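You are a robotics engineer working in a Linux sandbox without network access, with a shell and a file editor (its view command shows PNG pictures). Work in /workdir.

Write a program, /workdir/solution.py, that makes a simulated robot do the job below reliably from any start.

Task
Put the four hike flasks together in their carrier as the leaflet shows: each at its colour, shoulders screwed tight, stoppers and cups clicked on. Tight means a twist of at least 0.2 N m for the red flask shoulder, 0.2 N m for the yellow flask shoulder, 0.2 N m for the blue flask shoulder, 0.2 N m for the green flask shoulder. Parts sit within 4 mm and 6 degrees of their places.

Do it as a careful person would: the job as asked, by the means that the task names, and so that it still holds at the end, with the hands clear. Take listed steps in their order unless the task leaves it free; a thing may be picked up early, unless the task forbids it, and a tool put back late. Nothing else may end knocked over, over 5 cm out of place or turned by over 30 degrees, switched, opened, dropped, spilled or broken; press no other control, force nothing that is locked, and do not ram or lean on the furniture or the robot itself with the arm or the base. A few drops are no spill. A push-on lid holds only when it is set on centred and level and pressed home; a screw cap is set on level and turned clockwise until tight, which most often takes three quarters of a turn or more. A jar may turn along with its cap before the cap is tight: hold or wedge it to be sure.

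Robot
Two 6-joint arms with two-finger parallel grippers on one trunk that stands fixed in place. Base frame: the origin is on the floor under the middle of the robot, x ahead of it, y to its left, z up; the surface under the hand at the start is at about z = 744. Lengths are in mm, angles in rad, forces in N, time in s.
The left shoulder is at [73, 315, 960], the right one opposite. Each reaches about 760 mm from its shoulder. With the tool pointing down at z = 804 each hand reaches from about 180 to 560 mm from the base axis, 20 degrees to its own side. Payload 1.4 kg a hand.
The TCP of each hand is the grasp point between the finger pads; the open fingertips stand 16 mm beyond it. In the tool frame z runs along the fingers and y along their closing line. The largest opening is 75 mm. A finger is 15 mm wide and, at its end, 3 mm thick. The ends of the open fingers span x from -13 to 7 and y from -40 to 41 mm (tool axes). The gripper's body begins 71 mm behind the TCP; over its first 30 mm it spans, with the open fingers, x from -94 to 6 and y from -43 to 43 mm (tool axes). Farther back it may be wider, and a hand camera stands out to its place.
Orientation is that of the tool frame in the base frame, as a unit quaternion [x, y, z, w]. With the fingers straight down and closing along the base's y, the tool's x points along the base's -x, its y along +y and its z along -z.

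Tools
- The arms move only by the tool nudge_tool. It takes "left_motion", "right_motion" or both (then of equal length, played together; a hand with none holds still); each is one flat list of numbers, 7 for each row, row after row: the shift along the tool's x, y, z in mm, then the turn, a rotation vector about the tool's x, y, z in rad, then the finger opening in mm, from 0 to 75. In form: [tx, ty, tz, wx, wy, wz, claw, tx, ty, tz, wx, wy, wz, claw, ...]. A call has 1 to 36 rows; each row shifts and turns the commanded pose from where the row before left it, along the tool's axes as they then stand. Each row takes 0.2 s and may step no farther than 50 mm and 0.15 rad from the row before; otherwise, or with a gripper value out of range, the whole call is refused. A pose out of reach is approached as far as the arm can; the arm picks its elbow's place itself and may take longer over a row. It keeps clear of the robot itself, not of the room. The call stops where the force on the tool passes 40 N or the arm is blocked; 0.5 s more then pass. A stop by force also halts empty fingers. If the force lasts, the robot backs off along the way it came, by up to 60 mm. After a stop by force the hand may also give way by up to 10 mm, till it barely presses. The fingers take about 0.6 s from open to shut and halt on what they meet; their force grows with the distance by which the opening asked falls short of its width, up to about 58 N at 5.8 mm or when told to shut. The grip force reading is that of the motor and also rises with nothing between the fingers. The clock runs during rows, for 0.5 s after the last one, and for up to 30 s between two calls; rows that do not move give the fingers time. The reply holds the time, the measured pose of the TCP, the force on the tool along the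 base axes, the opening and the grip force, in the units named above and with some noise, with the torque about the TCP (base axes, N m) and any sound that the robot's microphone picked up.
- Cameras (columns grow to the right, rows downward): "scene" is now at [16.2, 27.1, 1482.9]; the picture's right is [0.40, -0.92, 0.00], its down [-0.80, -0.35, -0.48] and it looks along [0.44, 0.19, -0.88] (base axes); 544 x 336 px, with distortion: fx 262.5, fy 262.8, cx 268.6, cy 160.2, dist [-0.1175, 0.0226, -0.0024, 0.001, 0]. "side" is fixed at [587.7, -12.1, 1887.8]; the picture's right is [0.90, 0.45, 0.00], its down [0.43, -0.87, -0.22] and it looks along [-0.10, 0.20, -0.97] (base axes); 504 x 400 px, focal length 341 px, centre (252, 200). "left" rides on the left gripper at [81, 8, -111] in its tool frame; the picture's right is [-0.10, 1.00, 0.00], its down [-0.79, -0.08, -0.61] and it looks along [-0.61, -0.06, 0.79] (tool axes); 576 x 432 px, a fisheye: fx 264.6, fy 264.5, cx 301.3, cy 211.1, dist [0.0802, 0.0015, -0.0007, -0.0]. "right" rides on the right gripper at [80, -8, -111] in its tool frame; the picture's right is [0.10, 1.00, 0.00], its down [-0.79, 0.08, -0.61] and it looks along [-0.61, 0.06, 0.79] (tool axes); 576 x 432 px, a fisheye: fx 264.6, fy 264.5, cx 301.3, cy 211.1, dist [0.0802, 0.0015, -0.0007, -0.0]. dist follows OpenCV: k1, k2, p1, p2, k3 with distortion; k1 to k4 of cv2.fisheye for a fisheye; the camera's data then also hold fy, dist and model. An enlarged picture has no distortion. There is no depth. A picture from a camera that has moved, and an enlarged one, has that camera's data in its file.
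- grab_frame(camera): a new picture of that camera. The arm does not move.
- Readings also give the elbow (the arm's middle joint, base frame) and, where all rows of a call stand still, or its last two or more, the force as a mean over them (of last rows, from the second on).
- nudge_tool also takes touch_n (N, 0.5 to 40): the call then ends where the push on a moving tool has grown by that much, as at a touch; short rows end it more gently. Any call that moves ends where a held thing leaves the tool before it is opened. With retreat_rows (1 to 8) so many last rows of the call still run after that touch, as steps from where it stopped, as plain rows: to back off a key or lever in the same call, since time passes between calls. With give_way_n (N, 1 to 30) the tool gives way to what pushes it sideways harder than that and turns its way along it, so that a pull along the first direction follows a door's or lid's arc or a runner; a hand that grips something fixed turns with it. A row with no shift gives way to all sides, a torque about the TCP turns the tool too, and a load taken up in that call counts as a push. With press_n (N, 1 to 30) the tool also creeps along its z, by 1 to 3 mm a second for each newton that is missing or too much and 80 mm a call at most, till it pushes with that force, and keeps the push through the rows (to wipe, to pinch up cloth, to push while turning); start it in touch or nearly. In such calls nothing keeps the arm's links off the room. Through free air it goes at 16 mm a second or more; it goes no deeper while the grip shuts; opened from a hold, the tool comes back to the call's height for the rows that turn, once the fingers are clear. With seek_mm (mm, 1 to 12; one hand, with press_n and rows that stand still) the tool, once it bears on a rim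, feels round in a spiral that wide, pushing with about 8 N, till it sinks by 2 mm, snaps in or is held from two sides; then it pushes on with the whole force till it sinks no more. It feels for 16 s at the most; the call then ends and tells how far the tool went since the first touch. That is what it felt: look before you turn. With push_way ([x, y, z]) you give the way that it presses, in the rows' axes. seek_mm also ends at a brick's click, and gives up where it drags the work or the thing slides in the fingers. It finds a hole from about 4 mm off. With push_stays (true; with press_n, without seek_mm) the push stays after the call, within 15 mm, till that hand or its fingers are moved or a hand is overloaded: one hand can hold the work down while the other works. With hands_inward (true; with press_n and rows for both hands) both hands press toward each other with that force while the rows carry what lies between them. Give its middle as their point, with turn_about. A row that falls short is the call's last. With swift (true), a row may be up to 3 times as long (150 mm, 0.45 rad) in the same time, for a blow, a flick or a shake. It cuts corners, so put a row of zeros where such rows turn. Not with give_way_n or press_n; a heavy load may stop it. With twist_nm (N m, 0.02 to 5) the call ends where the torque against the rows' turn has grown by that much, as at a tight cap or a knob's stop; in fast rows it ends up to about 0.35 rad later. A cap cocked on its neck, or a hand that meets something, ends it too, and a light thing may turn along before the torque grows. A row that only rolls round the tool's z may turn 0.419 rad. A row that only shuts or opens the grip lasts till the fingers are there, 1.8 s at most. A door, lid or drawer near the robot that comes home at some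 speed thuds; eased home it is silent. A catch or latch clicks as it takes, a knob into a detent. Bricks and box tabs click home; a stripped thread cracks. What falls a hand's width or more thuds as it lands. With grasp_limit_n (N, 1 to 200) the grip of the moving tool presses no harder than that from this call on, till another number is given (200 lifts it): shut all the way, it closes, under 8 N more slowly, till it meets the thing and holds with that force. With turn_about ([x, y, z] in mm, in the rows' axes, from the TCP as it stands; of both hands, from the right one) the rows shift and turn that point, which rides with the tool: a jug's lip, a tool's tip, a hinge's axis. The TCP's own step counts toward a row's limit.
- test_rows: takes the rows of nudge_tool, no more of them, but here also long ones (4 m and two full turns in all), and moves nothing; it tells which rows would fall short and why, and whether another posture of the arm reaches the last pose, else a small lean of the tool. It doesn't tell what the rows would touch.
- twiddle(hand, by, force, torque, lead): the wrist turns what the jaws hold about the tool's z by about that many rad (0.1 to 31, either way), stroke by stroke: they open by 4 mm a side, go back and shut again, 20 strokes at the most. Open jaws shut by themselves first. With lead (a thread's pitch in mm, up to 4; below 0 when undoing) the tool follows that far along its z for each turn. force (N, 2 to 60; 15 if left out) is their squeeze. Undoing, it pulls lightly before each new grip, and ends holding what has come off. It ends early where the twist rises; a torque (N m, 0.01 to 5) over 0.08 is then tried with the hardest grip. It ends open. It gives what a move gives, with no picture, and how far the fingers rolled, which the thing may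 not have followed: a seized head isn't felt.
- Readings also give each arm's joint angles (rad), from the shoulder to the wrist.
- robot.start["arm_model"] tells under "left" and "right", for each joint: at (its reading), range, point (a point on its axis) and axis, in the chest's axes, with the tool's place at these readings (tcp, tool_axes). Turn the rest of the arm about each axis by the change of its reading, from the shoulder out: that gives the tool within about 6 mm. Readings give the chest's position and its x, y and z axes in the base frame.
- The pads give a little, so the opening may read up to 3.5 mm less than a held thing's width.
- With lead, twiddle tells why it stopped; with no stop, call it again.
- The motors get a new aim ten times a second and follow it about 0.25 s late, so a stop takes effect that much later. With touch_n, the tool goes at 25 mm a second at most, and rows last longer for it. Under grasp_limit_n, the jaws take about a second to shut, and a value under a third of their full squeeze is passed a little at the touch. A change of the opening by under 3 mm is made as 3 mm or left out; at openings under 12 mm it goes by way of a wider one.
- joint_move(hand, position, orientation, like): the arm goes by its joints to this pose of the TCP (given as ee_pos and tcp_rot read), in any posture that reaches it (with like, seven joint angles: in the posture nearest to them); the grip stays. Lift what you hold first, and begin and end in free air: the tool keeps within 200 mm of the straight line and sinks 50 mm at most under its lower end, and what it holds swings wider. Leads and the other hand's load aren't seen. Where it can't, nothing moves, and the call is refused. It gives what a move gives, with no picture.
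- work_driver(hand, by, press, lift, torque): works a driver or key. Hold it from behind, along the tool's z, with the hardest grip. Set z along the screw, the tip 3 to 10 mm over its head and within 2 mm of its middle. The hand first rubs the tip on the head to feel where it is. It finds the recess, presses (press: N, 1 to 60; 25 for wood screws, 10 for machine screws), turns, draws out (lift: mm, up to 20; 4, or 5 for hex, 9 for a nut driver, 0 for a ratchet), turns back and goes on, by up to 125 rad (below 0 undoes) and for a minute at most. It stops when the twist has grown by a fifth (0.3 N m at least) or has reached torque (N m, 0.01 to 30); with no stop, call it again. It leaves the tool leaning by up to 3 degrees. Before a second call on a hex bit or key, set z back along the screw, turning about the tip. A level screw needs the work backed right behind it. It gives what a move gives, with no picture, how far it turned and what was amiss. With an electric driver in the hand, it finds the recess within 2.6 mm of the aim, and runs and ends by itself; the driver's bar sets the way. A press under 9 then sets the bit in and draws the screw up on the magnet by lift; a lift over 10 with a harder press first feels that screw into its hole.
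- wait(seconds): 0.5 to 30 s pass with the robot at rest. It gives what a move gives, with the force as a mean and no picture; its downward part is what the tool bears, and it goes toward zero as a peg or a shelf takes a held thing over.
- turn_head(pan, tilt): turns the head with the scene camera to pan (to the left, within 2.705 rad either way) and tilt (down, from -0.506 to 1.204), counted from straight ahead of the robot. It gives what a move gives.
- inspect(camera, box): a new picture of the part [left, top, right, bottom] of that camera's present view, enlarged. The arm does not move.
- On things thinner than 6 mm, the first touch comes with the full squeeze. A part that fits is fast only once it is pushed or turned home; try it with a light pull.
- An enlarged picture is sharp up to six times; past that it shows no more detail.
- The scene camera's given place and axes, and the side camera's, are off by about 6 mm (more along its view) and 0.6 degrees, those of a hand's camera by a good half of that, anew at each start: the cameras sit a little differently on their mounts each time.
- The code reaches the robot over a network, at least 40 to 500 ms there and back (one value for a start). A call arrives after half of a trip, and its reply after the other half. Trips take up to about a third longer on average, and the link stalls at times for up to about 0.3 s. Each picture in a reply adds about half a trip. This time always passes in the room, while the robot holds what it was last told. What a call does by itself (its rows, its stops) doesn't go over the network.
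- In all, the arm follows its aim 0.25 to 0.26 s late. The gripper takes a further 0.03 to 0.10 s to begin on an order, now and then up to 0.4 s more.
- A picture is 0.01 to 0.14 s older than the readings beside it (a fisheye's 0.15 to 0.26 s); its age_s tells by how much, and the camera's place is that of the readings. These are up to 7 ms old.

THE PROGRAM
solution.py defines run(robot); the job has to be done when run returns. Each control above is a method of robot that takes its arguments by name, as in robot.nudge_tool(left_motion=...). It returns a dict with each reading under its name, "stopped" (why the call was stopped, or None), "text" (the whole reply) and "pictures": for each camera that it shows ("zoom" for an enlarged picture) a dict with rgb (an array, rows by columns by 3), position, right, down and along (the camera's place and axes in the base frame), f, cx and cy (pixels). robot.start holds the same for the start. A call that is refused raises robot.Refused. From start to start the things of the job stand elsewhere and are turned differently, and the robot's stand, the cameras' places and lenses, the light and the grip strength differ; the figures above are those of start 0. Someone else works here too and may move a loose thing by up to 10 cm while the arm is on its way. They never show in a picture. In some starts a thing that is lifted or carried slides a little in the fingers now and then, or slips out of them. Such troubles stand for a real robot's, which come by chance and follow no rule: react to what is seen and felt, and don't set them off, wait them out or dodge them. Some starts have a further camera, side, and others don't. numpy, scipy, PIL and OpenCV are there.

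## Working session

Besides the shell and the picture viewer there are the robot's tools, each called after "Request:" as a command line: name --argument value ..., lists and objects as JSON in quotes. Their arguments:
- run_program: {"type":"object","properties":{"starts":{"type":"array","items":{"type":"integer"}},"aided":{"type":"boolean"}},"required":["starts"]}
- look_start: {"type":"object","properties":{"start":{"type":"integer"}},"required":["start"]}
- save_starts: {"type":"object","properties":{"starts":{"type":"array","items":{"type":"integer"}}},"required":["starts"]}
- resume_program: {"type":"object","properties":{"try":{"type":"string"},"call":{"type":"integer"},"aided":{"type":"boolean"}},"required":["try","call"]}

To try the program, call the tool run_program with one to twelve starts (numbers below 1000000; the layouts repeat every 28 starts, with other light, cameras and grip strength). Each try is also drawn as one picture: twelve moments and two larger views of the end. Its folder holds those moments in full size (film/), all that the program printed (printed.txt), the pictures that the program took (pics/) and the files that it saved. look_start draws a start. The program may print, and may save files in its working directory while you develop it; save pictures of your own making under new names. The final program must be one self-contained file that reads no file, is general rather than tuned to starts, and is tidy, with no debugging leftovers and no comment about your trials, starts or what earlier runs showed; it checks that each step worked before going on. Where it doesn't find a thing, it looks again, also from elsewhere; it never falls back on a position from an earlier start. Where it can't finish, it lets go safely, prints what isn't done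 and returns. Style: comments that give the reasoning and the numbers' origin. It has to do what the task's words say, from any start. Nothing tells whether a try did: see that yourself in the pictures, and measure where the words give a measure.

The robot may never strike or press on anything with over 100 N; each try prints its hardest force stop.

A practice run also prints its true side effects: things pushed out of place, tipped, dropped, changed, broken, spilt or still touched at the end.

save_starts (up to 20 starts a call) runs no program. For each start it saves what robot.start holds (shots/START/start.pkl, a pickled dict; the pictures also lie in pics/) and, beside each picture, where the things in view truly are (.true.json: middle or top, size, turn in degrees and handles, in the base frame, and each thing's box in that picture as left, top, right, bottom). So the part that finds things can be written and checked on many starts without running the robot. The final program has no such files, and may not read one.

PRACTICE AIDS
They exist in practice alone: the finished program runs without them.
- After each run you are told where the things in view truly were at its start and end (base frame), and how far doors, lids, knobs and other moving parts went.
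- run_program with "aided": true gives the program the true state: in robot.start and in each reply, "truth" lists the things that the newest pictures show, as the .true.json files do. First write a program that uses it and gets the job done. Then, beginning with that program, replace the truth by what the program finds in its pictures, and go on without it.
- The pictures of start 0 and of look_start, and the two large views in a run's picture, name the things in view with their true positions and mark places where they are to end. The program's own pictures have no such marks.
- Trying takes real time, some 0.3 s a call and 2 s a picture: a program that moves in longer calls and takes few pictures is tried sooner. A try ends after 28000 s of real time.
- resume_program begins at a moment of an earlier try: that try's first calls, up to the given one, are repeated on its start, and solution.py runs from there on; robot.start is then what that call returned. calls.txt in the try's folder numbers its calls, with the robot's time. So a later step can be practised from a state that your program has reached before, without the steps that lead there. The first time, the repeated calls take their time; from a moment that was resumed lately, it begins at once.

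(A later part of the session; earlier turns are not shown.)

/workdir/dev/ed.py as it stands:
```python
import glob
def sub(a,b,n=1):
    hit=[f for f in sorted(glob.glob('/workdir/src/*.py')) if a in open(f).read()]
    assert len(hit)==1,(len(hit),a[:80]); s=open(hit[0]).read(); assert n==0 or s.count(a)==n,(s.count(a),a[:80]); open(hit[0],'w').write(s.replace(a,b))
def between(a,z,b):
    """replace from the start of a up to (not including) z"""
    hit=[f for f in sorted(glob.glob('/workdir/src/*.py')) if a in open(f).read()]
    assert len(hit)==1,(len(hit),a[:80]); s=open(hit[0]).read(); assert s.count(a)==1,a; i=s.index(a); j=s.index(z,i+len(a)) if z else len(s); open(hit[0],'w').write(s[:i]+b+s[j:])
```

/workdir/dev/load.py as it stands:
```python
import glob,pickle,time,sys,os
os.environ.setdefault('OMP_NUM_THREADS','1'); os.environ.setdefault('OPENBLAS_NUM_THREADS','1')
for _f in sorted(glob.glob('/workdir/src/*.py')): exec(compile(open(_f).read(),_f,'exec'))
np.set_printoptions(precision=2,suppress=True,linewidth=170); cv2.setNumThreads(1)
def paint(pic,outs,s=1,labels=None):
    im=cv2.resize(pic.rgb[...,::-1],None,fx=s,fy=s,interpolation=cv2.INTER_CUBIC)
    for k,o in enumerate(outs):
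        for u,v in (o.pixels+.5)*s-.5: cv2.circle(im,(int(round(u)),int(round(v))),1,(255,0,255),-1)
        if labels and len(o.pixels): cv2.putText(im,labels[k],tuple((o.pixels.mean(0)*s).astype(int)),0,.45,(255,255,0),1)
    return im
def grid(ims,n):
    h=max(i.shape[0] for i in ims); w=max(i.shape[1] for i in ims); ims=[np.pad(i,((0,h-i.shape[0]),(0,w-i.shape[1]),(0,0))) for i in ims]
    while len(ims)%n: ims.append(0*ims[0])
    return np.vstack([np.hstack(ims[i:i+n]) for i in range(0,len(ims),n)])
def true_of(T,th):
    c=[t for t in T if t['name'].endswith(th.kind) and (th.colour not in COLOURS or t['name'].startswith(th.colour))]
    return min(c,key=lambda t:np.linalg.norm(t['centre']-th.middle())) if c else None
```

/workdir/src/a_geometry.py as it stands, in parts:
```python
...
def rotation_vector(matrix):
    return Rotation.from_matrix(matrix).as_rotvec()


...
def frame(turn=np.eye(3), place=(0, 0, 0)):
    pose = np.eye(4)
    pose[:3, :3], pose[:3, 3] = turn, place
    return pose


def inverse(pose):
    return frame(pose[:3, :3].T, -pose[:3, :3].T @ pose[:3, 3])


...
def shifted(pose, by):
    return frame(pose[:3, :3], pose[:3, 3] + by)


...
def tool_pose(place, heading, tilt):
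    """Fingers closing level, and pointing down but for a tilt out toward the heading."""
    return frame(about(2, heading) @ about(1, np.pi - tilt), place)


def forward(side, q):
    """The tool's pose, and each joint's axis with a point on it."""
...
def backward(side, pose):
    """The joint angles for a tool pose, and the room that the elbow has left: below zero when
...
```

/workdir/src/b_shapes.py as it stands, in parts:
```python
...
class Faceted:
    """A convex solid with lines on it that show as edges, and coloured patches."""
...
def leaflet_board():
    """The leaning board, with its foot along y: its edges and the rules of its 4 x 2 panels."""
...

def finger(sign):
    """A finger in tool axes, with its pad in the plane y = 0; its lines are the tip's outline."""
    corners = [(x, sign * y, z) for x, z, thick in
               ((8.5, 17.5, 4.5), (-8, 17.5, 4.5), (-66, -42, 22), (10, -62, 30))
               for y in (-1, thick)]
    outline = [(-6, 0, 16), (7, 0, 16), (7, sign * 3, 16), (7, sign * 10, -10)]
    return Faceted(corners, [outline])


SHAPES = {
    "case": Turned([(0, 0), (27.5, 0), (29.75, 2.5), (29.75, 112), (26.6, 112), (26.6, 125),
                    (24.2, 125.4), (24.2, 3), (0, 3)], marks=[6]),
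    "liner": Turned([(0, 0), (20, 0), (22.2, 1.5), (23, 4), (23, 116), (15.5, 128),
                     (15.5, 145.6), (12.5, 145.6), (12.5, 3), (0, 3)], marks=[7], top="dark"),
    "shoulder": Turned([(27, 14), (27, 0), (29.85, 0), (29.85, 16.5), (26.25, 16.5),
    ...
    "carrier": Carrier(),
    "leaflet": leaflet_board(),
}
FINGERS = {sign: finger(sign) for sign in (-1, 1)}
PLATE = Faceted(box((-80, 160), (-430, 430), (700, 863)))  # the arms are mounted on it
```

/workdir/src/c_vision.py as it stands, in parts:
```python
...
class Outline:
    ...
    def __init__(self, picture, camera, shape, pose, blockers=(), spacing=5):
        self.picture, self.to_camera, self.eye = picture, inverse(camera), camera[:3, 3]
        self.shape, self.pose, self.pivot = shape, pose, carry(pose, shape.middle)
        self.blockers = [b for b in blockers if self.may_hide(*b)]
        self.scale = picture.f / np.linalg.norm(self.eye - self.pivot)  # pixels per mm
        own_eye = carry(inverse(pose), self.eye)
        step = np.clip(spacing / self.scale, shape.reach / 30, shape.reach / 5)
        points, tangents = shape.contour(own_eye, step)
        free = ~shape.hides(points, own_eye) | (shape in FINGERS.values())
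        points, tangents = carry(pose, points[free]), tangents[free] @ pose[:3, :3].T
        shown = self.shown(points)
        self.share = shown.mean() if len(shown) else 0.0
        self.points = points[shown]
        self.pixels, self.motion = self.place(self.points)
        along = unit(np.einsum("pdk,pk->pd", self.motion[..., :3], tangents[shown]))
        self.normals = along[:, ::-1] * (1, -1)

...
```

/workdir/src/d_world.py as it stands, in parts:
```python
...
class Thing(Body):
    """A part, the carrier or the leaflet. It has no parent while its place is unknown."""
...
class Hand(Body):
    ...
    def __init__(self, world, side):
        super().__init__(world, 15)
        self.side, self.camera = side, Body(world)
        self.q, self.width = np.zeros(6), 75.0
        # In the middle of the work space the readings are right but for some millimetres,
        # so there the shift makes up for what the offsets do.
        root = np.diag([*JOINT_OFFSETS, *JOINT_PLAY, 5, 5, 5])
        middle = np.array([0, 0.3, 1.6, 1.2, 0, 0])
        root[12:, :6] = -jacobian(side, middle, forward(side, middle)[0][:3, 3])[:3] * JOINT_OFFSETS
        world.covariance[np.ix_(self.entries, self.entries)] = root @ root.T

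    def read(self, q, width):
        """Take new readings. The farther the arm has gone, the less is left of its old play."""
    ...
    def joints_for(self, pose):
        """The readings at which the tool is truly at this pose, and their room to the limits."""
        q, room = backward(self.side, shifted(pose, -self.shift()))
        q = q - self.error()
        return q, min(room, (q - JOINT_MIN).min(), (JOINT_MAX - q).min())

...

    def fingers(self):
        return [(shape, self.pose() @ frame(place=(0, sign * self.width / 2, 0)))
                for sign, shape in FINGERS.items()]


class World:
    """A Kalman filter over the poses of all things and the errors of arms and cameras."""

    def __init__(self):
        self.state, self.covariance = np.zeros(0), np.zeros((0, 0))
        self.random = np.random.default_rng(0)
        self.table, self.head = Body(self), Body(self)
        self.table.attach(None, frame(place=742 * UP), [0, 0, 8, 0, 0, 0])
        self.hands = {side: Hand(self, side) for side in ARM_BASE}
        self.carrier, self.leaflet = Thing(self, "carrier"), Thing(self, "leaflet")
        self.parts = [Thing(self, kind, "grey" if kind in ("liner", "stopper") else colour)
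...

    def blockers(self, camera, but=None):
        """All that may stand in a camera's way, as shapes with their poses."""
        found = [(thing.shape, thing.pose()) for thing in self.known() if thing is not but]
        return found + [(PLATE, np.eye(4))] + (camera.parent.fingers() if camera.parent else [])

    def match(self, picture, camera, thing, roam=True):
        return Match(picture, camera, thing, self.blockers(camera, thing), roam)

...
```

View /workdir/pics/a.png

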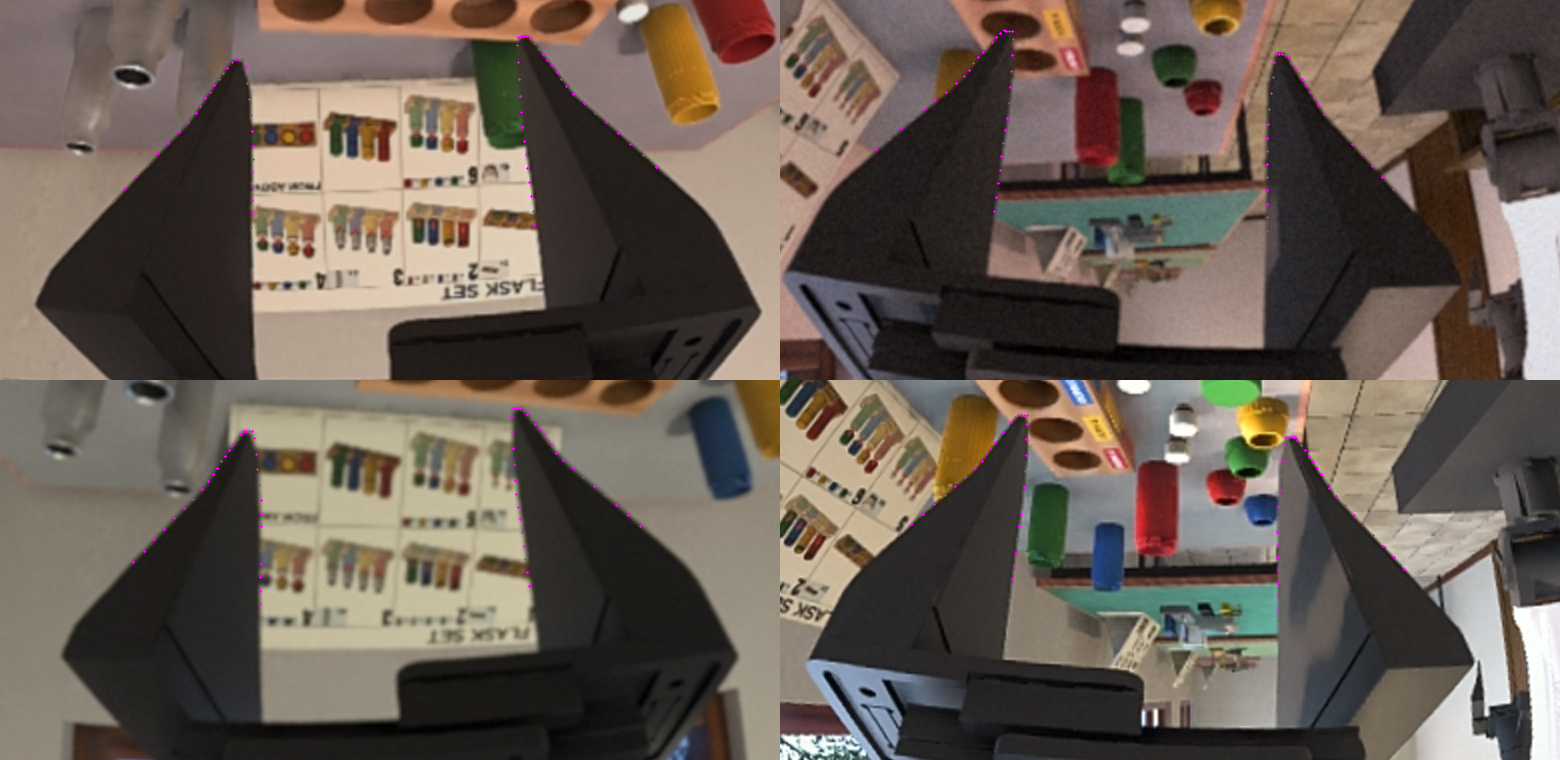

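```bash
cd /workdir && python - <<'E'
exec(open('dev/ed.py').read())
between('def finger(sign):','SHAPES = {','''def finger(sign):
    """A finger in tool axes, with its pad in the plane y = 0."""
    corners = ((7, 17, 4.5), (-8, 17, 4.5), (-66, -42, 22), (10, -62, 30))
    return Faceted([(x, sign * y, z) for x, z, thick in corners for y in (-1, thick)])


def gripper():
    """The gripper's body. Its lines are the open fingers as their own camera sees them."""
    edge = np.array([(-31.2, 37.5, -22), (-15, 37.5, 4), (4.6, 37.5, 16), (4.6, 40.8, 16),
                     (6, 43.2, -2), (7, 43.8, -12), (7, 55.3, -40)])
    return Faceted(box((-94, 12), (-48, 48), (-190, -58)), [edge, edge * (1, -1, 1)])


''')
sub('''    "leaflet": leaflet_board(),
''','''    "leaflet": leaflet_board(),
    "gripper": gripper(),
''')
sub(''' | (shape in FINGERS.values())''','')
between('''    def fingers(self):''','\n\nclass World','''    def solids(self):
        pose = self.pose()
        fingers = [(shape, pose @ frame(place=(0, sign * self.width / 2, 0)))
                   for sign, shape in FINGERS.items()]
        return fingers + [(self.gripper.shape, pose)]
''')
sub('''        return found + [(PLATE, np.eye(4))] + (camera.parent.fingers() if camera.parent else [])''','''        found += [solid for hand in self.hands.values() if hand.gripper is not but
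                  for solid in hand.solids()]
        return found + [(PLATE, np.eye(4))]''')
sub('def blockers(self, camera, but=None):','def blockers(self, but):')
sub('self.blockers(camera, thing)','self.blockers(thing)',0)
sub('''        self.q, self.width = np.zeros(6), 75.0
''','''        self.q, self.width = np.zeros(6), 75.0
        self.gripper = Thing(world, "gripper")
        self.gripper.put(self, self.pose(), FIXED)
''')
E
cat > src/e_arm.py <<'E'
# ---------------------------------------------------------------------------- moving an arm

# Measured on the arms: each joint is a spring toward its aim, and dry friction leaves it short
# of that aim by an angle that hardly depends on anything but the way it came.
STIFFNESS = np.array([80, 80, 80, 10, 10, 10]) * 1e3   # N mm per rad
FRICTION = np.array([5.3, 17, 19, 18, 11.5, 11.3]) * 1e-3
ROW_SHIFT, ROW_TURN, ROWS_PER_CALL = 47.0, 0.14, 36     # just within what nudge_tool takes
OPEN = 75.0


class Mishap(Exception):
    """A step did not work out. It can be tried again after a new look."""


def step_between(pose, goal):
    """The shift and turn from one pose to another, in the axes of the first."""
    step = inverse(pose) @ goal
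    return np.r_[step[:3, 3], rotation_vector(step[:3, :3])]


def in_rows(step):
    return max(np.linalg.norm(step[:3]) / ROW_SHIFT, np.linalg.norm(step[3:]) / ROW_TURN)


class Arm:
    """Steers one arm by its joints, making up for their friction and softness."""

    def __init__(self, rig, hand):
        self.rig, self.hand, self.side = rig, hand, hand.side
        self.aim, self.opening = None, OPEN
        self.sag, self.friction = np.zeros(6), FRICTION.copy()

    def anchor(self):
        """Rows count from the robot's aim, which it does not tell: so give it a known one."""
        self.aim = np.clip(self.hand.q + self.sag, JOINT_MIN, JOINT_MAX)
        pose = forward(self.side, self.aim)[0]
        self.rig.call("joint_move", hand=self.side, position=pose[:3, 3].tolist(),
                      orientation=Rotation.from_matrix(pose[:3, :3]).as_quat().tolist())

    def play(self, aims, **options):
        """Send the joints through these aims, a row for each unless that is too far."""
        if self.aim is None:
            self.anchor()
        rows, waiting = [], list(np.clip(aims, JOINT_MIN, JOINT_MAX))
        while waiting:
            step = step_between(forward(self.side, self.aim)[0], forward(self.side, waiting[0])[0])
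            if in_rows(step) > 1:
                waiting.insert(0, self.aim + (waiting[0] - self.aim) / np.ceil(in_rows(step)))
            else:
                rows.append([*step, self.opening])
                self.aim = waiting.pop(0)
        for first in range(0, len(rows), ROWS_PER_CALL):
            options[self.side + "_motion"] = np.ravel(rows[first:first + ROWS_PER_CALL]).tolist()
            stopped = self.rig.call("nudge_tool", **options)["stopped"]
            if stopped:
                self.aim = None
                raise Mishap(f"the {self.side} arm was stopped: {stopped}")

    def timed(self, path, speed):
        """Rows along a path of joint angles, easing in and out. Speed is a share of the most."""
        poses = [forward(self.side, q)[0] for q in path]
        run = np.cumsum([0] + [in_rows(step_between(*pair)) + 1e-9
                               for pair in zip(poses, poses[1:])])
        count = int(run[-1] * np.pi / 2 / speed) + 2
        at = run[-1] * (1 - np.cos(np.linspace(0, np.pi, count + 1))) / 2
        return np.array([np.interp(at, run, angles) for angles in np.transpose(path)]).T

    def follow(self, path, speed=0.9):
        """Move along the path, aiming ahead of each joint by its friction."""
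        start = self.hand.q
        rows = self.timed([start, *path], speed)
        ways = np.clip(np.diff(rows, axis=0) / 1e-4, -1, 1)
        aims = rows[1:] + self.sag + ways * self.friction
        self.play([*aims, aims[-1]])
        return ways[-1]


class Rig:
    """The robot, with the world kept up to date on all that it reads."""

    def __init__(self, robot):
        self.robot, self.world = robot, World()
        self.arms = [Arm(self, hand) for hand in self.world.hands.values()]
        self.take(robot.start)

    def take(self, reply):
        self.reply = reply
        for side, hand in self.world.hands.items():
            turn = Rotation.from_quat(reply[side + "_tcp_rot"]).as_matrix()
            # The pose is read more finely than the joint angles, so they are taken from it.
            hand.read(backward(side, frame(turn, reply[side + "_ee_pos"]))[0],
                      reply[side + "_width"])
        return reply

    def call(self, control, **arguments):
        return self.take(getattr(self.robot, control)(**arguments))


E
cat > dev/x1.py <<'E'
import pickle
def run(robot):
    rig=Rig(robot); a=rig.arms[0]; h=a.hand; rng=np.random.default_rng(1); L=[]
    rig.arms[1].follow(np.linspace(rig.arms[1].hand.q,[-.6,0,1.6,1.2,0,0],9))
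    def mv(q,tag,sp=.9):
        q0=h.q; w=a.follow(np.linspace(h.q,q,9),sp); L.append((tag,q0,q,a.aim,h.q,w))
    for k in range(14):
        while True:
            az=rng.uniform(-.5,.6); r=rng.uniform(330,600); P=tool_pose([60+r*np.cos(az),300+r*np.sin(az),rng.uniform(980,1040)],az+rng.uniform(-.5,.5),rng.uniform(.2,.9)); q,room=h.joints_for(P)
            if room>.1: break
        mv(q,'big')
        if k%2: rig.call('wait',seconds=3); L.append(('wait',L[-1][4],q,a.aim,h.q,L[-1][5]))
        mv(q,'fix'); mv(q,'fix')
        q=h.joints_for(shifted(P,rng.normal(size=3)*4))[0]; mv(q,'small',.3); mv(q,'fix')
        q=h.joints_for(shifted(P,-30*UP))[0]; mv(q,'down',.3)
    pickle.dump(L,open('log.pkl','wb')); print(rig.reply['text'])
E
cat src/*.py dev/x1.py > solution.py
```

```text
(no output)
```

Request:
run_program --starts '[1,2,4]' --aided true

```text
start 1: the program ran to its end; ended at 191 s after 94 calls; force stops 0; side effects: none; picture: runs/019_start1/film.png
truly, at the start (base frame, mm): flask carrier middle [565.0, 193.0, 752.0], turned -86.0 degrees; red flask case middle [468.0, 427.0, 794.0], turned -49.0 degrees; flask liner middle [649.0, -17.0, 805.0], turned -17.0 degrees; yellow flask case middle [592.0, 478.0, 794.0], turned -169.0 degrees; flask liner middle [512.0, -311.0, 805.0], turned -67.0 degrees; blue flask case middle [442.0, 631.0, 794.0], turned 83.0 degrees; flask liner middle [679.0, -133.0, 805.0], turned -70.0 degrees; green flask case middle [672.0, 293.0, 794.0], turned 161.0 degrees; flask liner middle [540.0, -53.0, 805.0], turned -32.0 degrees; red flask shoulder middle [319.0, 510.0, 752.0], turned -36.0 degrees; flask stopper middle [559.0, 399.0, 747.0], turned 124.0 degrees; red flask cup middle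 [552.0, -221.0, 755.0], turned -83.0 degrees; yellow flask shoulder middle [391.0, 196.0, 752.0], turned 16.0 degrees; flask stopper middle [469.0, 248.0, 747.0], turned -86.0 degrees; yellow flask cup middle [433.0, -103.0, 755.0], turned 42.0 degrees; blue flask shoulder middle [426.0, 517.0, 752.0], turned -166.0 degrees
truly, at the end (base frame, mm): flask carrier middle [565.0, 193.0, 752.0], turned -86.0 degrees; red flask case middle [468.0, 427.0, 794.0], turned -49.0 degrees; flask liner middle [649.0, -17.0, 805.0], turned -17.0 degrees; yellow flask case middle [592.0, 478.0, 794.0], turned -169.0 degrees; flask liner middle [512.0, -311.0, 805.0], turned -67.0 degrees; blue flask case middle [442.0, 631.0, 794.0], turned 83.0 degrees; flask liner middle [679.0, -133.0, 805.0], turned -70.0 degrees; green flask case middle [672.0, 293.0, 794.0], turned 161.0 degrees; flask liner middle [540.0, -53.0, 805.0], turned -32.0 degrees; red flask shoulder middle [319.0, 510.0, 752.0], turned -36.0 degrees; flask stopper middle [559.0, 399.0, 747.0], turned 124.0 degrees; red flask cup middle [552.0, -221.0, 755.0], turned -83.0 degrees; yellow flask shoulder middle [391.0, 196.0, 752.0], turned 16.0 degrees; flask stopper middle [469.0, 248.0, 747.0], turned -86.0 degrees; yellow flask cup middle [433.0, -103.0, 755.0], turned 42.0 degrees; blue flask shoulder middle [426.0, 517.0, 752.0], turned -166.0 degrees
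t: 190.7
left_ee_pos: [617.9, 105.6, 962.6]
left_tcp_rot: [0.247, 0.892, -0.101, 0.364]
left_wrist_force: [12.1, -4.2, 2.4]
left_torque: [0.03, 0.08, 0.09]
left_width: 75.1
left_grip_force: 0.1
left_joint angles: [0.3, 0.78, 0.0, 0.958, 0.644, 1.403, -0.171]
left_elbow: [256.0, 239.1, 1148.1]
right_ee_pos: [312.9, -470.0, 1030.6]
right_tcp_rot: [0.289, 0.943, -0.048, 0.155]
right_wrist_force: [2.1, 2.1, -4.2]
right_torque: [-0.04, 0.09, -0.07]
right_width: 75.1
right_grip_force: 0.1
right_joint angles: [-0.592, 0.007, 0.0, 1.611, 1.197, 1.573, 0.003]
right_elbow: [77.9, -312.1, 1224.0]
left joints allow a turn about the tool's z of: [1.92, -2.269]
chest position: [-0.1, 0.1, 960.0]
chest axes: [[1.0, 0.0, 0.0], [0.0, 1.0, 0.0], [0.0, 0.0, 1.0]]
head pan, tilt: [0.337, 0.846]

start 2: the program ran to its end; ended at 188 s after 94 calls; force stops 0; side effects: none; picture: runs/019_start2/film.png
truly, at the start (base frame, mm): flask carrier middle [557.0, 217.0, 767.0], turned -95.0 degrees; red flask case middle [529.0, 473.0, 809.0], turned -173.0 degrees; flask liner middle [434.0, -285.0, 820.0], turned 62.0 degrees; yellow flask case middle [689.0, 380.0, 809.0], turned -173.0 degrees; flask liner middle [675.0, -194.0, 820.0], turned -131.0 degrees; blue flask case middle [722.0, 535.0, 809.0], turned -7.0 degrees; flask liner middle [678.0, -102.0, 820.0], turned -148.0 degrees; green flask case middle [509.0, 587.0, 809.0], turned -143.0 degrees; flask liner middle [680.0, 57.0, 820.0], turned -153.0 degrees; red flask shoulder middle [383.0, 551.0, 767.0], turned -107.0 degrees; flask stopper middle [462.0, 351.0, 762.0], turned -102.0 degrees; red flask cup middle [328.0, -98.0, 770.0], turned 106.0 degrees; yellow flask shoulder middle [360.0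, 300.0, 767.0], turned 146.0 degrees; flask stopper middle [448.0, 298.0, 762.0], turned -74.0 degrees; yellow flask cup middle [456.0, -39.0, 770.0], turned -129.0 degrees; blue flask shoulder middle [528.0, 726.0, 767.0], turned 138.0 degrees
truly, at the end (base frame, mm): flask carrier middle [557.0, 217.0, 767.0], turned -95.0 degrees; red flask case middle [529.0, 473.0, 809.0], turned -173.0 degrees; flask liner middle [434.0, -285.0, 820.0], turned 62.0 degrees; yellow flask case middle [689.0, 380.0, 809.0], turned -173.0 degrees; flask liner middle [675.0, -194.0, 820.0], turned -131.0 degrees; blue flask case middle [722.0, 535.0, 809.0], turned -7.0 degrees; flask liner middle [678.0, -102.0, 820.0], turned -148.0 degrees; green flask case middle [509.0, 587.0, 809.0], turned -143.0 degrees; flask liner middle [680.0, 57.0, 820.0], turned -153.0 degrees; red flask shoulder middle [383.0, 551.0, 767.0], turned -107.0 degrees; flask stopper middle [462.0, 351.0, 762.0], turned -102.0 degrees; red flask cup middle [328.0, -98.0, 770.0], turned 106.0 degrees; yellow flask shoulder middle [360.0, 300.0, 767.0], turned 146.0 degrees; flask stopper middle [448.0, 298.0, 762.0], turned -74.0 degrees; yellow flask cup middle [456.0, -39.0, 770.0], turned -129.0 degrees; blue flask shoulder middle [528.0, 726.0, 767.0], turned 138.0 degrees
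t: 187.6
left_ee_pos: [615.5, 106.5, 963.8]
left_tcp_rot: [0.247, 0.893, -0.101, 0.361]
left_wrist_force: [10.3, -3.3, 1.9]
left_torque: [0.06, 0.13, 0.08]
left_width: 75.0
left_grip_force: 0.1
left_joint angles: [0.3, 0.771, 0.0, 0.965, 0.651, 1.403, -0.173]
left_elbow: [255.2, 239.7, 1149.0]
right_ee_pos: [312.3, -474.2, 1033.9]
right_tcp_rot: [0.29, 0.942, -0.054, 0.16]
right_wrist_force: [6.0, -2.6, 3.1]
right_torque: [0.03, 0.08, -0.1]
right_width: 75.0
right_grip_force: 0.1
right_joint angles: [-0.599, 0.003, 0.0, 1.602, 1.196, 1.58, -0.002]
right_elbow: [77.0, -312.1, 1224.0]
left joints allow a turn about the tool's z of: [1.92, -2.269]
chest position: [0.1, 0.1, 960.2]
chest axes: [[1.0, 0.0, 0.0], [0.0, 1.0, 0.0], [0.0, 0.0, 1.0]]
head pan, tilt: [0.106, 1.002]

start 4: the program ran to its end; ended at 163 s after 94 calls; force stops 0; side effects: none; picture: runs/019_start4/film.png
truly, at the start (base frame, mm): flask carrier middle [538.0, 193.0, 765.0], turned -95.0 degrees; red flask case middle [391.0, 705.0, 807.0], turned 124.0 degrees; flask liner middle [633.0, 28.0, 818.0], turned 144.0 degrees; yellow flask case middle [656.0, 300.0, 807.0], turned 67.0 degrees; flask liner middle [493.0, -166.0, 818.0], turned 94.0 degrees; blue flask case middle [628.0, 645.0, 807.0], turned -108.0 degrees; flask liner middle [636.0, 120.0, 818.0], turned 32.0 degrees; green flask case middle [563.0, 456.0, 807.0], turned -93.0 degrees; flask liner middle [395.0, -84.0, 818.0], turned 83.0 degrees; red flask shoulder middle [365.0, 477.0, 765.0], turned -72.0 degrees; flask stopper middle [440.0, 288.0, 760.0], turned -71.0 degrees; red flask cup middle [321.0, -175.0, 768.0], turned -92.0 degrees; yellow flask shoulder middle [337.0, 241.0, 765.0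], turned -77.0 degrees; flask stopper middle [449.0, 221.0, 760.0], turned 24.0 degrees; yellow flask cup middle [301.0, -82.0, 768.0], turned -65.0 degrees; blue flask shoulder middle [517.0, 599.0, 765.0], turned -112.0 degrees
truly, at the end (base frame, mm): flask carrier middle [538.0, 193.0, 765.0], turned -95.0 degrees; red flask case middle [391.0, 705.0, 807.0], turned 124.0 degrees; flask liner middle [633.0, 28.0, 818.0], turned 144.0 degrees; yellow flask case middle [656.0, 300.0, 807.0], turned 67.0 degrees; flask liner middle [493.0, -166.0, 818.0], turned 94.0 degrees; blue flask case middle [628.0, 645.0, 807.0], turned -108.0 degrees; flask liner middle [636.0, 120.0, 818.0], turned 32.0 degrees; green flask case middle [563.0, 456.0, 807.0], turned -93.0 degrees; flask liner middle [395.0, -84.0, 818.0], turned 83.0 degrees; red flask shoulder middle [365.0, 477.0, 765.0], turned -72.0 degrees; flask stopper middle [440.0, 288.0, 760.0], turned -71.0 degrees; red flask cup middle [321.0, -175.0, 768.0], turned -92.0 degrees; yellow flask shoulder middle [337.0, 241.0, 765.0], turned -77.0 degrees; flask stopper middle [449.0, 221.0, 760.0], turned 24.0 degrees; yellow flask cup middle [301.0, -82.0, 768.0], turned -65.0 degrees; blue flask shoulder middle [517.0, 599.0, 765.0], turned -112.0 degrees
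t: 162.7
left_ee_pos: [617.2, 105.3, 963.3]
left_tcp_rot: [0.251, 0.892, -0.103, 0.363]
left_wrist_force: [12.5, -3.4, 2.1]
left_torque: [0.01, 0.11, 0.04]
left_width: 75.1
left_grip_force: 0.0
left_joint angles: [0.3, 0.778, 0.0, 0.956, 0.648, 1.398, -0.178]
left_elbow: [255.9, 239.1, 1148.0]
right_ee_pos: [311.2, -474.6, 1034.2]
right_tcp_rot: [0.291, 0.941, -0.058, 0.161]
right_wrist_force: [5.5, -1.5, 3.3]
right_torque: [0.0, 0.07, -0.09]
right_width: 75.1
right_grip_force: 0.1
right_joint angles: [-0.599, -0.002, 0.0, 1.607, 1.192, 1.587, -0.002]
right_elbow: [76.1, -311.0, 1224.0]
left joints allow a turn about the tool's z of: [1.92, -2.269]
chest position: [-0.1, -0.0, 959.9]
chest axes: [[1.0, 0.0, 0.0], [0.0, 1.0, 0.0], [0.0, 0.0, 1.0]]
head pan, tilt: [0.333, 1.049]
```

```bash
cd /workdir && cat > /tmp/an.py <<'E'
exec(open('dev/load.py').read())
for s in (1,2,4):
    L=pickle.load(open(f'runs/019_start{s}/log.pkl','rb'))
    print('start',s)
    for tag in ('big','wait','small','fix','down'):
        A=[l for l in L if l[0]==tag]; lag=np.array([l[3]-l[4] for l in A])*1e3; W=np.array([l[5] for l in A]); e=np.array([np.linalg.norm(forward('left',l[2])[0][:3,3]-forward('left',l[4])[0][:3,3]) for l in A])
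        print('%5s'%tag,' '.join('%5.1f±%.1f/%5.1f±%.1f'%(lag[W[:,j]>.9,j].mean(),lag[W[:,j]>.9,j].std(),lag[W[:,j]<-.9,j].mean(),lag[W[:,j]<-.9,j].std()) for j in range(6)),'err %.1f max %.1f'%(e.mean(),e.max()))
    if s==1:
        for l in L[6:20]: print(l[0],((l[2]-l[1])*1e3).round(),((l[4]-l[1])*1e3).round(1),((l[3]-l[4])*1e3).round())
E
python /tmp/an.py 2>/dev/null
```

```text
start 1
  big   6.2±3.4/ -3.8±3.5  19.4±2.9/-21.7±5.2  19.7±3.5/-18.7±8.8  13.2±3.9/-19.5±2.3  14.7±4.5/-10.3±2.5  12.4±4.7/-10.4±1.9 err 2.7 max 4.2
 wait   6.5±2.0/ -3.9±1.3  18.0±3.7/-20.0±5.9  19.8±2.5/-15.5±10.4  12.2±5.9/-20.4±2.0  13.8±1.6/ -8.5±1.8  12.7±1.3/ -9.4±1.0 err 2.5 max 3.6
small   6.9±1.4/ -5.5±1.4  17.5±4.2/-22.9±3.5  12.3±6.1/-20.0±11.0  12.4±4.3/-14.3±3.4  12.2±2.2/ -9.7±2.0  10.7±2.7/ -9.5±2.2 err 3.4 max 7.3
  fix   5.1±2.5/ -4.5±1.8  18.7±2.6/-21.4±4.2  19.2±9.1/-22.2±5.1  13.7±4.3/-16.2±5.6  11.4±2.7/ -8.8±3.4  11.8±2.4/ -9.9±2.4 err 2.6 max 5.8
 down   6.9±1.3/ -4.0±1.0  13.4±2.0/-22.4±6.0  17.4±6.0/  nan±nan   nan±nan/-18.0±5.5  12.3±2.8/ -8.6±1.6  12.4±2.8/ -8.9±1.5 err 3.1 max 11.5
big [-560. -443.  419. -121.  249.  496.] [-562.2 -434.   415.3 -121.7  247.   493.1] [ -3. -26.  22. -17.  14.  14.]
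wait [ 3. -9.  3.  1.  2.  3.] [-0.7 -0.1  0.   0.1 -2.3 -0.1] [ -2. -26.  22. -17.  16.  14.]
fix [ 3. -9.  3.  1.  5.  3.] [ 6.  -0.3  1.8  7.3  5.7  0. ] [  3. -26.  21.  12.  10.  14.]
fix [-3. -9.  2. -6. -1.  3.] [-5.8 -3.5  6.8 -7.5 -9.5  1. ] [ -2. -22.  14. -17.  -3.  13.]
small [-23.  17.  -1. -28.  -5. -21.] [-23.7  20.7   0.1 -27.6  -9.8 -21. ] [ -5.  13. -20. -18.  -7. -11.]
fix [ 0. -4. -1. -0.  5.  0.] [ 2.6 -2.2 -0.7 -5.4  6.9  0.7] [  3. -19. -19. -13.  10.   2.]
down [ 24. -33. 126. -87.  11.  22.] [ 21.  -28.1 132.1 -95.4   8.7  18.7] [  9. -21.  12. -10.  14.  15.]
big [ 281.   24.  -19.   23. -399. -676.] [ 277.9   20.9  -14.9   30.4 -399.4 -677.1] [  8.  20. -23.  10. -11. -10.]
fix [ 3.  3. -4. -8.  1.  1.] [  1.    0.1   0.6 -12.2   2.5   3.5] [  7.  20. -23. -14.  10.   9.]
fix [ 2.  3. -4.  4. -2. -2.] [ 0.6  4.2 -7.3 15.2 -2.6 -5.9] [  7.  16. -16.   7. -11.  -7.]
small [-11.  32. -32.  -6.  -5.  -8.] [-12.1  36.1 -35.1  -4.2  -7.2 -10.4] [ -5.  13. -16. -19. -10.  -9.]
fix [ 1. -4.  3. -1.  2.  3.] [ 2.7 -0.7 -0.2 -5.7 -0.6  1.3] [  3. -21.  22. -14.  14.  13.]
down [  11.  -30.  149. -119.    8.   13.] [   9.2  -30.1  159.6 -125.9    7.7    7.3] [  7. -17.   9. -11.  12.  17.]
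big [ 430.  255. -528.   39.  525.  741.] [ 430.8  248.3 -519.1   40.9  523.2  739.3] [  5.  23. -28.  16.  13.  13.]
start 2
  big   6.2±1.3/ -5.0±2.5  20.5±7.6/-18.0±3.5  14.3±2.2/-23.4±14.6  19.3±7.5/-16.7±9.5  19.2±1.2/-13.4±3.2  14.3±1.2/-12.3±2.0 err 2.5 max 3.9
 wait   6.6±0.7/ -5.8±2.1  22.9±7.5/-19.1±3.5  15.1±0.3/-27.0±14.0  22.1±8.4/-18.6±2.0  17.2±1.4/-11.6±1.3  12.7±0.6/ -9.3±1.4 err 2.4 max 3.4
small   6.4±1.3/ -4.8±2.7  16.9±2.9/-19.5±6.0   9.5±4.2/-23.4±4.4  14.0±3.8/-13.4±3.8  14.0±1.3/-10.6±1.2  12.6±2.0/ -8.7±2.1 err 4.0 max 11.2
  fix   5.3±2.0/ -4.5±1.7  18.6±4.1/-18.4±3.9  11.5±6.8/-21.6±5.0  15.9±3.0/-14.8±4.1  14.0±3.3/-10.4±2.1  10.9±1.6/ -8.8±2.1 err 2.6 max 5.7
 down   6.5±1.7/ -4.5±2.3  19.2±1.6/-20.3±4.6  14.6±4.2/  nan±nan   nan±nan/-18.3±5.7  13.6±1.7/-11.2±0.7  10.5±2.5/-10.0±2.0 err 3.0 max 10.6
start 4
  big   5.8±0.9/ -4.6±1.6  25.8±3.6/-22.0±2.2  14.8±5.0/-26.6±5.7  19.3±4.5/-14.0±4.9  11.8±2.6/-10.6±3.3  10.1±2.0/-10.6±1.5 err 3.2 max 6.5
 wait   5.4±0.4/ -4.8±1.6  25.3±3.4/-20.9±2.3  16.3±2.6/-26.1±4.9  19.6±2.0/-17.2±1.2  10.3±2.8/-10.0±1.8  10.5±2.0/ -9.6±1.9 err 2.7 max 4.7
small   3.8±0.4/ -4.7±2.1  21.2±1.5/-23.6±4.8  12.3±6.8/-22.3±5.0  13.1±1.7/-12.9±4.6   7.6±2.6/ -9.1±3.9   6.2±2.7/ -8.8±3.0 err 3.7 max 7.9
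  fix   3.4±1.5/ -3.2±1.8  21.3±3.9/-22.7±3.3  13.6±8.0/-20.5±6.4  15.1±4.7/-14.0±5.2  10.2±2.0/ -9.2±2.0   8.6±1.4/ -9.0±2.1 err 3.2 max 6.8
 down   4.7±1.5/ -7.1±1.8  17.3±2.6/-23.5±5.5  13.7±5.9/  nan±nan   nan±nan/-15.5±5.8   8.1±3.0/ -9.7±1.5   8.3±2.4/-11.9±0.8 err 3.9 max 10.8
```

```bash
cd /workdir && cat > dev/x1.py <<'E'
import pickle
def run(robot):
    rig=Rig(robot); a=rig.arms[0]; h=a.hand; rng=np.random.default_rng(1); L=[]
    rig.arms[1].follow(np.linspace(rig.arms[1].hand.q,[-.6,0,1.6,1.2,0,0],9))
    S=np.array([1,1,-1,1,1,1])
    P=tool_pose([560,250,950],0,.5); q0=h.joints_for(P)[0]; a.follow(np.linspace(h.q,h.joints_for(shifted(P,50*UP))[0],9)); a.follow([q0])
    for rep in range(8):
      for per,a0,a1,N in [(2,1.7,.3,20),(2,1.5,.6,12),(2,1.4,.7,20),(2,2.,.6,12),(1,1.7,.6,12),(1,2.2,.6,12),(1,2.2,.6,20),(1,3,.6,12),(1,1.7,.8,20),(1,2,.8,8),(1,1.4,.7,12),(1,1.8,.5,32)]:
        q=h.joints_for(shifted(P,rng.normal(size=3)*3))[0]
        a.play([q+S*FRICTION*x*(-1)**(i//per) for i,x in enumerate(np.linspace(a0,a1,N))]+[q]); L.append(((per,a0,a1,N),q,h.q))
    pickle.dump(L,open('log.pkl','wb'))
E
cat src/*.py dev/x1.py > solution.py
cat > /tmp/an.py <<'E'
exec(open('dev/load.py').read())
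R={}
for d in sorted(glob.glob('runs/%s_*'%sys.argv[1])):
    L=pickle.load(open(d+'/log.pkl','rb')); E=np.array([forward('left',l[2])[0][:3,3]-forward('left',l[1])[0][:3,3] for l in L]); m=np.median(E,0); print(m)
    for k in dict.fromkeys(l[0] for l in L):
        e=np.array([x for x,l in zip(E,L) if l[0]==k]); j=np.array([l[1]-l[2] for l in L if l[0]==k])*1e3; R.setdefault(k,[]).append(np.r_[e.std(0),e.mean(0)-m,j.std(0)])
for k,v in R.items(): print(k,np.sqrt(np.mean(np.square(v),0)).round(1))
E
```

```text
(no output)
```

Request:
run_program --starts '[1,4]' --aided true

```text
start 1: the program ran to its end; ended at 425 s after 101 calls; force stops 0; side effects: none; picture: runs/020_start1/film.png
truly, at the start (base frame, mm): flask carrier middle [565.0, 193.0, 752.0], turned -86.0 degrees; red flask case middle [468.0, 427.0, 794.0], turned -49.0 degrees; flask liner middle [649.0, -17.0, 805.0], turned -17.0 degrees; yellow flask case middle [592.0, 478.0, 794.0], turned -169.0 degrees; flask liner middle [512.0, -311.0, 805.0], turned -67.0 degrees; blue flask case middle [442.0, 631.0, 794.0], turned 83.0 degrees; flask liner middle [679.0, -133.0, 805.0], turned -70.0 degrees; green flask case middle [672.0, 293.0, 794.0], turned 161.0 degrees; flask liner middle [540.0, -53.0, 805.0], turned -32.0 degrees; red flask shoulder middle [319.0, 510.0, 752.0], turned -36.0 degrees; flask stopper middle [559.0, 399.0, 747.0], turned 124.0 degrees; red flask cup middle [552.0, -221.0, 755.0], turned -83.0 degrees; yellow flask shoulder middle [391.0, 196.0, 752.0], turned 16.0 degrees; flask stopper middle [469.0, 248.0, 747.0], turned -86.0 degrees; yellow flask cup middle [433.0, -103.0, 755.0], turned 42.0 degrees; blue flask shoulder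 middle [426.0, 517.0, 752.0], turned -166.0 degrees
truly, at the end (base frame, mm): flask carrier middle [565.0, 193.0, 752.0], turned -86.0 degrees; red flask case middle [468.0, 427.0, 794.0], turned -49.0 degrees; flask liner middle [649.0, -17.0, 805.0], turned -17.0 degrees; yellow flask case middle [592.0, 478.0, 794.0], turned -169.0 degrees; flask liner middle [512.0, -311.0, 805.0], turned -67.0 degrees; blue flask case middle [442.0, 631.0, 794.0], turned 83.0 degrees; flask liner middle [679.0, -133.0, 805.0], turned -70.0 degrees; green flask case middle [672.0, 293.0, 794.0], turned 161.0 degrees; flask liner middle [540.0, -53.0, 805.0], turned -32.0 degrees; red flask shoulder middle [319.0, 510.0, 752.0], turned -36.0 degrees; flask stopper middle [559.0, 399.0, 747.0], turned 124.0 degrees; red flask cup middle [552.0, -221.0, 755.0], turned -83.0 degrees; yellow flask shoulder middle [391.0, 196.0, 752.0], turned 16.0 degrees; flask stopper middle [469.0, 248.0, 747.0], turned -86.0 degrees; yellow flask cup middle [433.0, -103.0, 755.0], turned 42.0 degrees; blue flask shoulder middle [426.0, 517.0, 752.0], turned -166.0 degrees

start 4: the program ran to its end; ended at 394 s after 101 calls; force stops 0; side effects: none; picture: runs/020_start4/film.png
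truly, at the start (base frame, mm): flask carrier middle [538.0, 193.0, 765.0], turned -95.0 degrees; red flask case middle [391.0, 705.0, 807.0], turned 124.0 degrees; flask liner middle [633.0, 28.0, 818.0], turned 144.0 degrees; yellow flask case middle [656.0, 300.0, 807.0], turned 67.0 degrees; flask liner middle [493.0, -166.0, 818.0], turned 94.0 degrees; blue flask case middle [628.0, 645.0, 807.0], turned -108.0 degrees; flask liner middle [636.0, 120.0, 818.0], turned 32.0 degrees; green flask case middle [563.0, 456.0, 807.0], turned -93.0 degrees; flask liner middle [395.0, -84.0, 818.0], turned 83.0 degrees; red flask shoulder middle [365.0, 477.0, 765.0], turned -72.0 degrees; flask stopper middle [440.0, 288.0, 760.0], turned -71.0 degrees; red flask cup middle [321.0, -175.0, 768.0], turned -92.0 degrees; yellow flask shoulder middle [337.0, 241.0, 765.0], turned -77.0 degrees; flask stopper middle [449.0, 221.0, 760.0], turned 24.0 degrees; yellow flask cup middle [301.0, -82.0, 768.0], turned -65.0 degrees; blue flask shoulder middle [517.0, 599.0, 765.0], turned -112.0 degrees
truly, at the end (base frame, mm): flask carrier middle [538.0, 193.0, 765.0], turned -95.0 degrees; red flask case middle [391.0, 705.0, 807.0], turned 124.0 degrees; flask liner middle [633.0, 28.0, 818.0], turned 144.0 degrees; yellow flask case middle [656.0, 300.0, 807.0], turned 67.0 degrees; flask liner middle [493.0, -166.0, 818.0], turned 94.0 degrees; blue flask case middle [628.0, 645.0, 807.0], turned -108.0 degrees; flask liner middle [636.0, 120.0, 818.0], turned 32.0 degrees; green flask case middle [563.0, 456.0, 807.0], turned -93.0 degrees; flask liner middle [395.0, -84.0, 818.0], turned 83.0 degrees; red flask shoulder middle [365.0, 477.0, 765.0], turned -72.0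 degrees; flask stopper middle [440.0, 288.0, 760.0], turned -71.0 degrees; red flask cup middle [321.0, -175.0, 768.0], turned -92.0 degrees; yellow flask shoulder middle [337.0, 241.0, 765.0], turned -77.0 degrees; flask stopper middle [449.0, 221.0, 760.0], turned 24.0 degrees; yellow flask cup middle [301.0, -82.0, 768.0], turned -65.0 degrees; blue flask shoulder middle [517.0, 599.0, 765.0], turned -112.0 degrees
```

```bash
cd /workdir && python /tmp/an.py 020
```

```text
[-0.68  0.28 -5.38]
[-0.78  0.62 -6.22]
(2, 1.7, 0.3, 20) [0.9 0.7 3.  0.2 0.2 0.4 1.2 6.1 5.9 4.2 5.  2. ]
(2, 1.5, 0.6, 12) [0.6 0.5 2.9 0.1 0.1 0.8 1.2 6.  4.9 4.3 4.1 2.3]
(2, 1.4, 0.7, 20) [0.9 0.9 2.6 0.3 0.1 0.4 2.3 5.5 6.5 4.3 5.  1.3]
(2, 2.0, 0.6, 12) [0.7 0.6 2.7 0.1 0.4 0.4 1.5 5.2 6.1 4.6 4.4 2.1]
(1, 1.7, 0.6, 12) [ 1.1  1.3  5.5  0.4  0.2  0.8  2.9 10.8  5.5  5.2  4.   3.4]
(1, 2.2, 0.6, 12) [0.9 0.5 4.6 0.2 0.8 0.7 2.1 9.3 6.1 3.8 5.  2.5]
(1, 2.2, 0.6, 20) [ 0.7  1.1  5.2  0.3  0.4  0.5  2.8 11.9  7.1  4.9  4.1  2.1]
(1, 3, 0.6, 12) [ 0.5  1.1  3.7  0.4  0.   0.8  2.4 10.1  6.8  5.4  4.3  2.1]
(1, 1.7, 0.8, 20) [1.3 1.  3.8 0.4 0.2 4.2 2.6 5.2 9.3 6.  4.6 2.9]
(1, 2, 0.8, 8) [ 0.9  1.8  6.1  0.6  0.5  0.6  4.3 13.6  8.2  7.1  5.4  4.8]
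(1, 1.4, 0.7, 12) [ 1.2  1.2  5.9  0.2  0.3  1.7  2.8 12.7  5.4  4.6  4.7  3. ]
(1, 1.8, 0.5, 32) [0.9 1.1 5.7 0.3 0.1 0.6 2.3 9.5 7.4 4.6 4.4 3.3]
```

```bash
cd /workdir && cat > /tmp/an.py <<'E'
exec(open('dev/load.py').read())
for d in sorted(glob.glob('runs/020_*')):
    L=pickle.load(open(d+'/log.pkl','rb'))
    for k in (1,3):
      for i in range(k,len(L),12): print(L[i][0],'before',((L[i][1]-L[i-1][2])*1e3).round(),'after',((L[i][1]-L[i][2])*1e3).round())
    break
E
python /tmp/an.py; cat dev/e3.py; head -30 runs/003_start0/printed.txt | cut -c1-200
```

```text
(2, 1.5, 0.6, 12) before [  0. -27.  30. -14.  -1.  -1.] after [ -0.  -8. -13.   4.  -1.   3.]
(2, 1.5, 0.6, 12) before [ 4. -6. -7. -3.  2.  2.] after [ 2. -7. -6.  2.  1.  0.]
(2, 1.5, 0.6, 12) before [ -4.  16. -23.  -2.  -4.  -7.] after [ -0.   1. -10.   6.  -0.  -0.]
(2, 1.5, 0.6, 12) before [ -1. -25.   8.  12.   2.  -7.] after [  1. -12. -11.   9.   2.  -2.]
(2, 1.5, 0.6, 12) before [  3. -10.   4.  -2.   4.   2.] after [  0. -10.  -6.   5.   2.  -6.]
(2, 1.5, 0.6, 12) before [  7.  30. -68.  29.  14.   4.] after [  3.   0. -14.  15.   8.  -4.]
(2, 1.5, 0.6, 12) before [  1.  -1. -53.  34.   5.  -4.] after [  2.  -1. -17.  12.   8.  -2.]
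(2, 1.5, 0.6, 12) before [-0. -9. 13. -7.  9. -4.] after [  0.  -9. -18.  14.  10.  -4.]
(2, 2.0, 0.6, 12) before [ -3.  15. -30.  10.  -2.  -2.] after [-0.  4. -9.  6. -2. -2.]
(2, 2.0, 0.6, 12) before [ 9. -6. -4.  2.  5.  6.] after [-0. -4.  3. -2.  2. -0.]
(2, 2.0, 0.6, 12) before [ -7.  -8.  16. -16.  -3.  -8.] after [-1. -6. -9.  6.  0. -3.]
(2, 2.0, 0.6, 12) before [ -7.  -2. -39.  32.  -1.  -8.] after [ -2.  -4. -12.   7.   2.  -4.]
(2, 2.0, 0.6, 12) before [ -1. -29.   5.  19.   5.  -2.] after [ -1.  -9. -12.  12.   1.  -7.]
(2, 2.0, 0.6, 12) before [ -3.  12. -68.  53.   8.  -5.] after [  0.  -2. -23.  17.   9.  -2.]
(2, 2.0, 0.6, 12) before [ -3.  -7. -30.  29.   6.  -9.] after [ -1.  -7. -17.  12.   8.  -4.]
(2, 2.0, 0.6, 12) before [ -3.   6. -28.  16.  11. -10.] after [  3.  -4. -11.   5.  12.  -2.]
def main(robot):
    L,R=Arm(robot,'left'),Arm(robot,'right'); A=[L,R]
    T=robot.start['truth']; z0=T[0]['foot_top_z'][0]
    def shoot(a,idx):
        S=pic(robot,A,a.h,tag='wide')
        for i in idx:
            t=T[i]; u,v=proj(S,t['centre']); w=max(t['size'])*0.6*264/np.linalg.norm(t['centre']-S['position'])+18
            pic(robot,A,a.h,[max(0,u-w),max(0,v-w),min(575,u+w),min(431,v+w)],t['name'])
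    R.go([250,-60,980],0.5,0.8)
    R.go([250,-140,980],0.3,0.8)
    R.go([260,-150,850],0.3,0.8,hold=4); shoot(R,[11,14,6,8])
    R.go([250,-140,1000],0.3,0.8)
    R.go([150,-560,1080],-1.2,0.7)
    L.go([250,440,980],0.3,0.7)
    L.go([240,440,840],0.3,0.7,hold=4); shoot(L,[9,10,5,1,3])
    L.go([240,440,960],0.3,0.7)
    L.go([400,350,960],0.3,0.7)
    L.go([400,350,840],0.3,0.7,hold=4); shoot(L,[10,3,1])
    L.go([400,350,1000],0.3,0.7)
go right [ 250. -300. 1000.] n 10 t 2.7 real 1.3 err [1.6 0.9 3.6] [-0.64  0.05 -2.65] None [2.4, 0.7, 3.9] [0.01, 0.03, -0.08] [] 16
t: 2.7
left_ee_pos: [198.6, 522.7, 969.2]
left_tcp_rot: [-0.003, 1.0, 0.004, -0.004]
left_wrist_force: [0.2, -0.7, -0.2]
left_torque: [0.01, 0.01, -0.02]
left_width: 75.1
left_grip_force: 0.1
left_joint angles: [-0.878, 0.061, 0.0, 1.808, 1.271, 1.581, -0.871]
left_elbow: [83.0, 327.7, 1224.1]
right_ee_pos: [251.6, -299.1, 1003.6]
right_tcp_rot: [0.022, 0.989, -0.009, 0.149]
right_wrist_force: [2.4, 0.7, 3.9]
right_torque: [0.01, 0.03, -0.08]
right_width: 75.1
right_grip_force: 0.2
right_joint angles: [0.017, -0.41, 0.0, 2.046, 1.21, 1.6, 0.058]
right_elbow: [-25.1, -301.1, 1202.2]
right joints allow a turn about the tool's z of: [2.269, -2.269]
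chest position: [-0.2, 0.0, 959.9]
chest axes: [[1.0, 0.0, 0.0], [0.0, 1.0, 0.0], [0.0, 0.0, 1.0]]
head pan, tilt: [0.412, 1.07]
go left [ 300.  500. 1000.] n 5 t 4.4 real 0.8 err [-8.3  2.2 -1.3] [-0.19  2.6  -1.24] None [3.2, 3.8, 3.1] [0.0, 0.16, 0.01] [] 16
go left [ 300.  500. 1000.] n 1 t 5.4 real 0.4 err [-3.1  3.9 -0.5] [-0.26  1.13 -0.12] None [3.3, 4.8, 3.5] [0.0, 0.15, -0.03] [] 16
go left [ 300.  500. 1000.] n 1 t 6.3 real 0.6 err [-3.1  3.9 -0.5] [-0.26  1.13 -0.12] None [3.0, 4.6, 4.7] [0.0, 0.13, -0.04] [] 16
go left [ 300.  500. 1000.] n 1 t 7.2 real 0.4 err [-3.1  3.9 -0.5] [-0.26  1.13 -0.12] None [4.4, 3.8, 2.5] [-0.01, 0.11, -0.01] [] 16
go left [ 300.  502. 1000.] n 1 t 8.2 real 0.4 err [-2.7  2.4 -0.8] [-0.22  0.88 -0.11] None [2.5, 3.5, 3.3] [0.02, 0.12, -0.01] [] 16
go left [ 300.  504. 1000.] n 1 t 9.1 real 0.4 err [-2.5  0.8 -0.7] [-0.09  0.79 -0.09] None [3.5, 3.0, 3.7] [-0.02, 0.12, -0.01] [] 16
go left [ 300.  506. 1000.] n 1 t 10.1 real 0.4 err [-2.8 -0.7 -0.6] [-0.23  0.77 -0.01] None [1.0, 0.2, 0.9] [-0.01, 0.09, 0.06] [] 16
go left [ 300.  508. 1000.] n 1 t 11.1 real 0.4 err [-2.7 -2.7 -0.6] [-0.32  0.64 -0.04] None [-0.2, -1.1, -1.1] [-0.01, 0.1, 0.04] [] 16
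```

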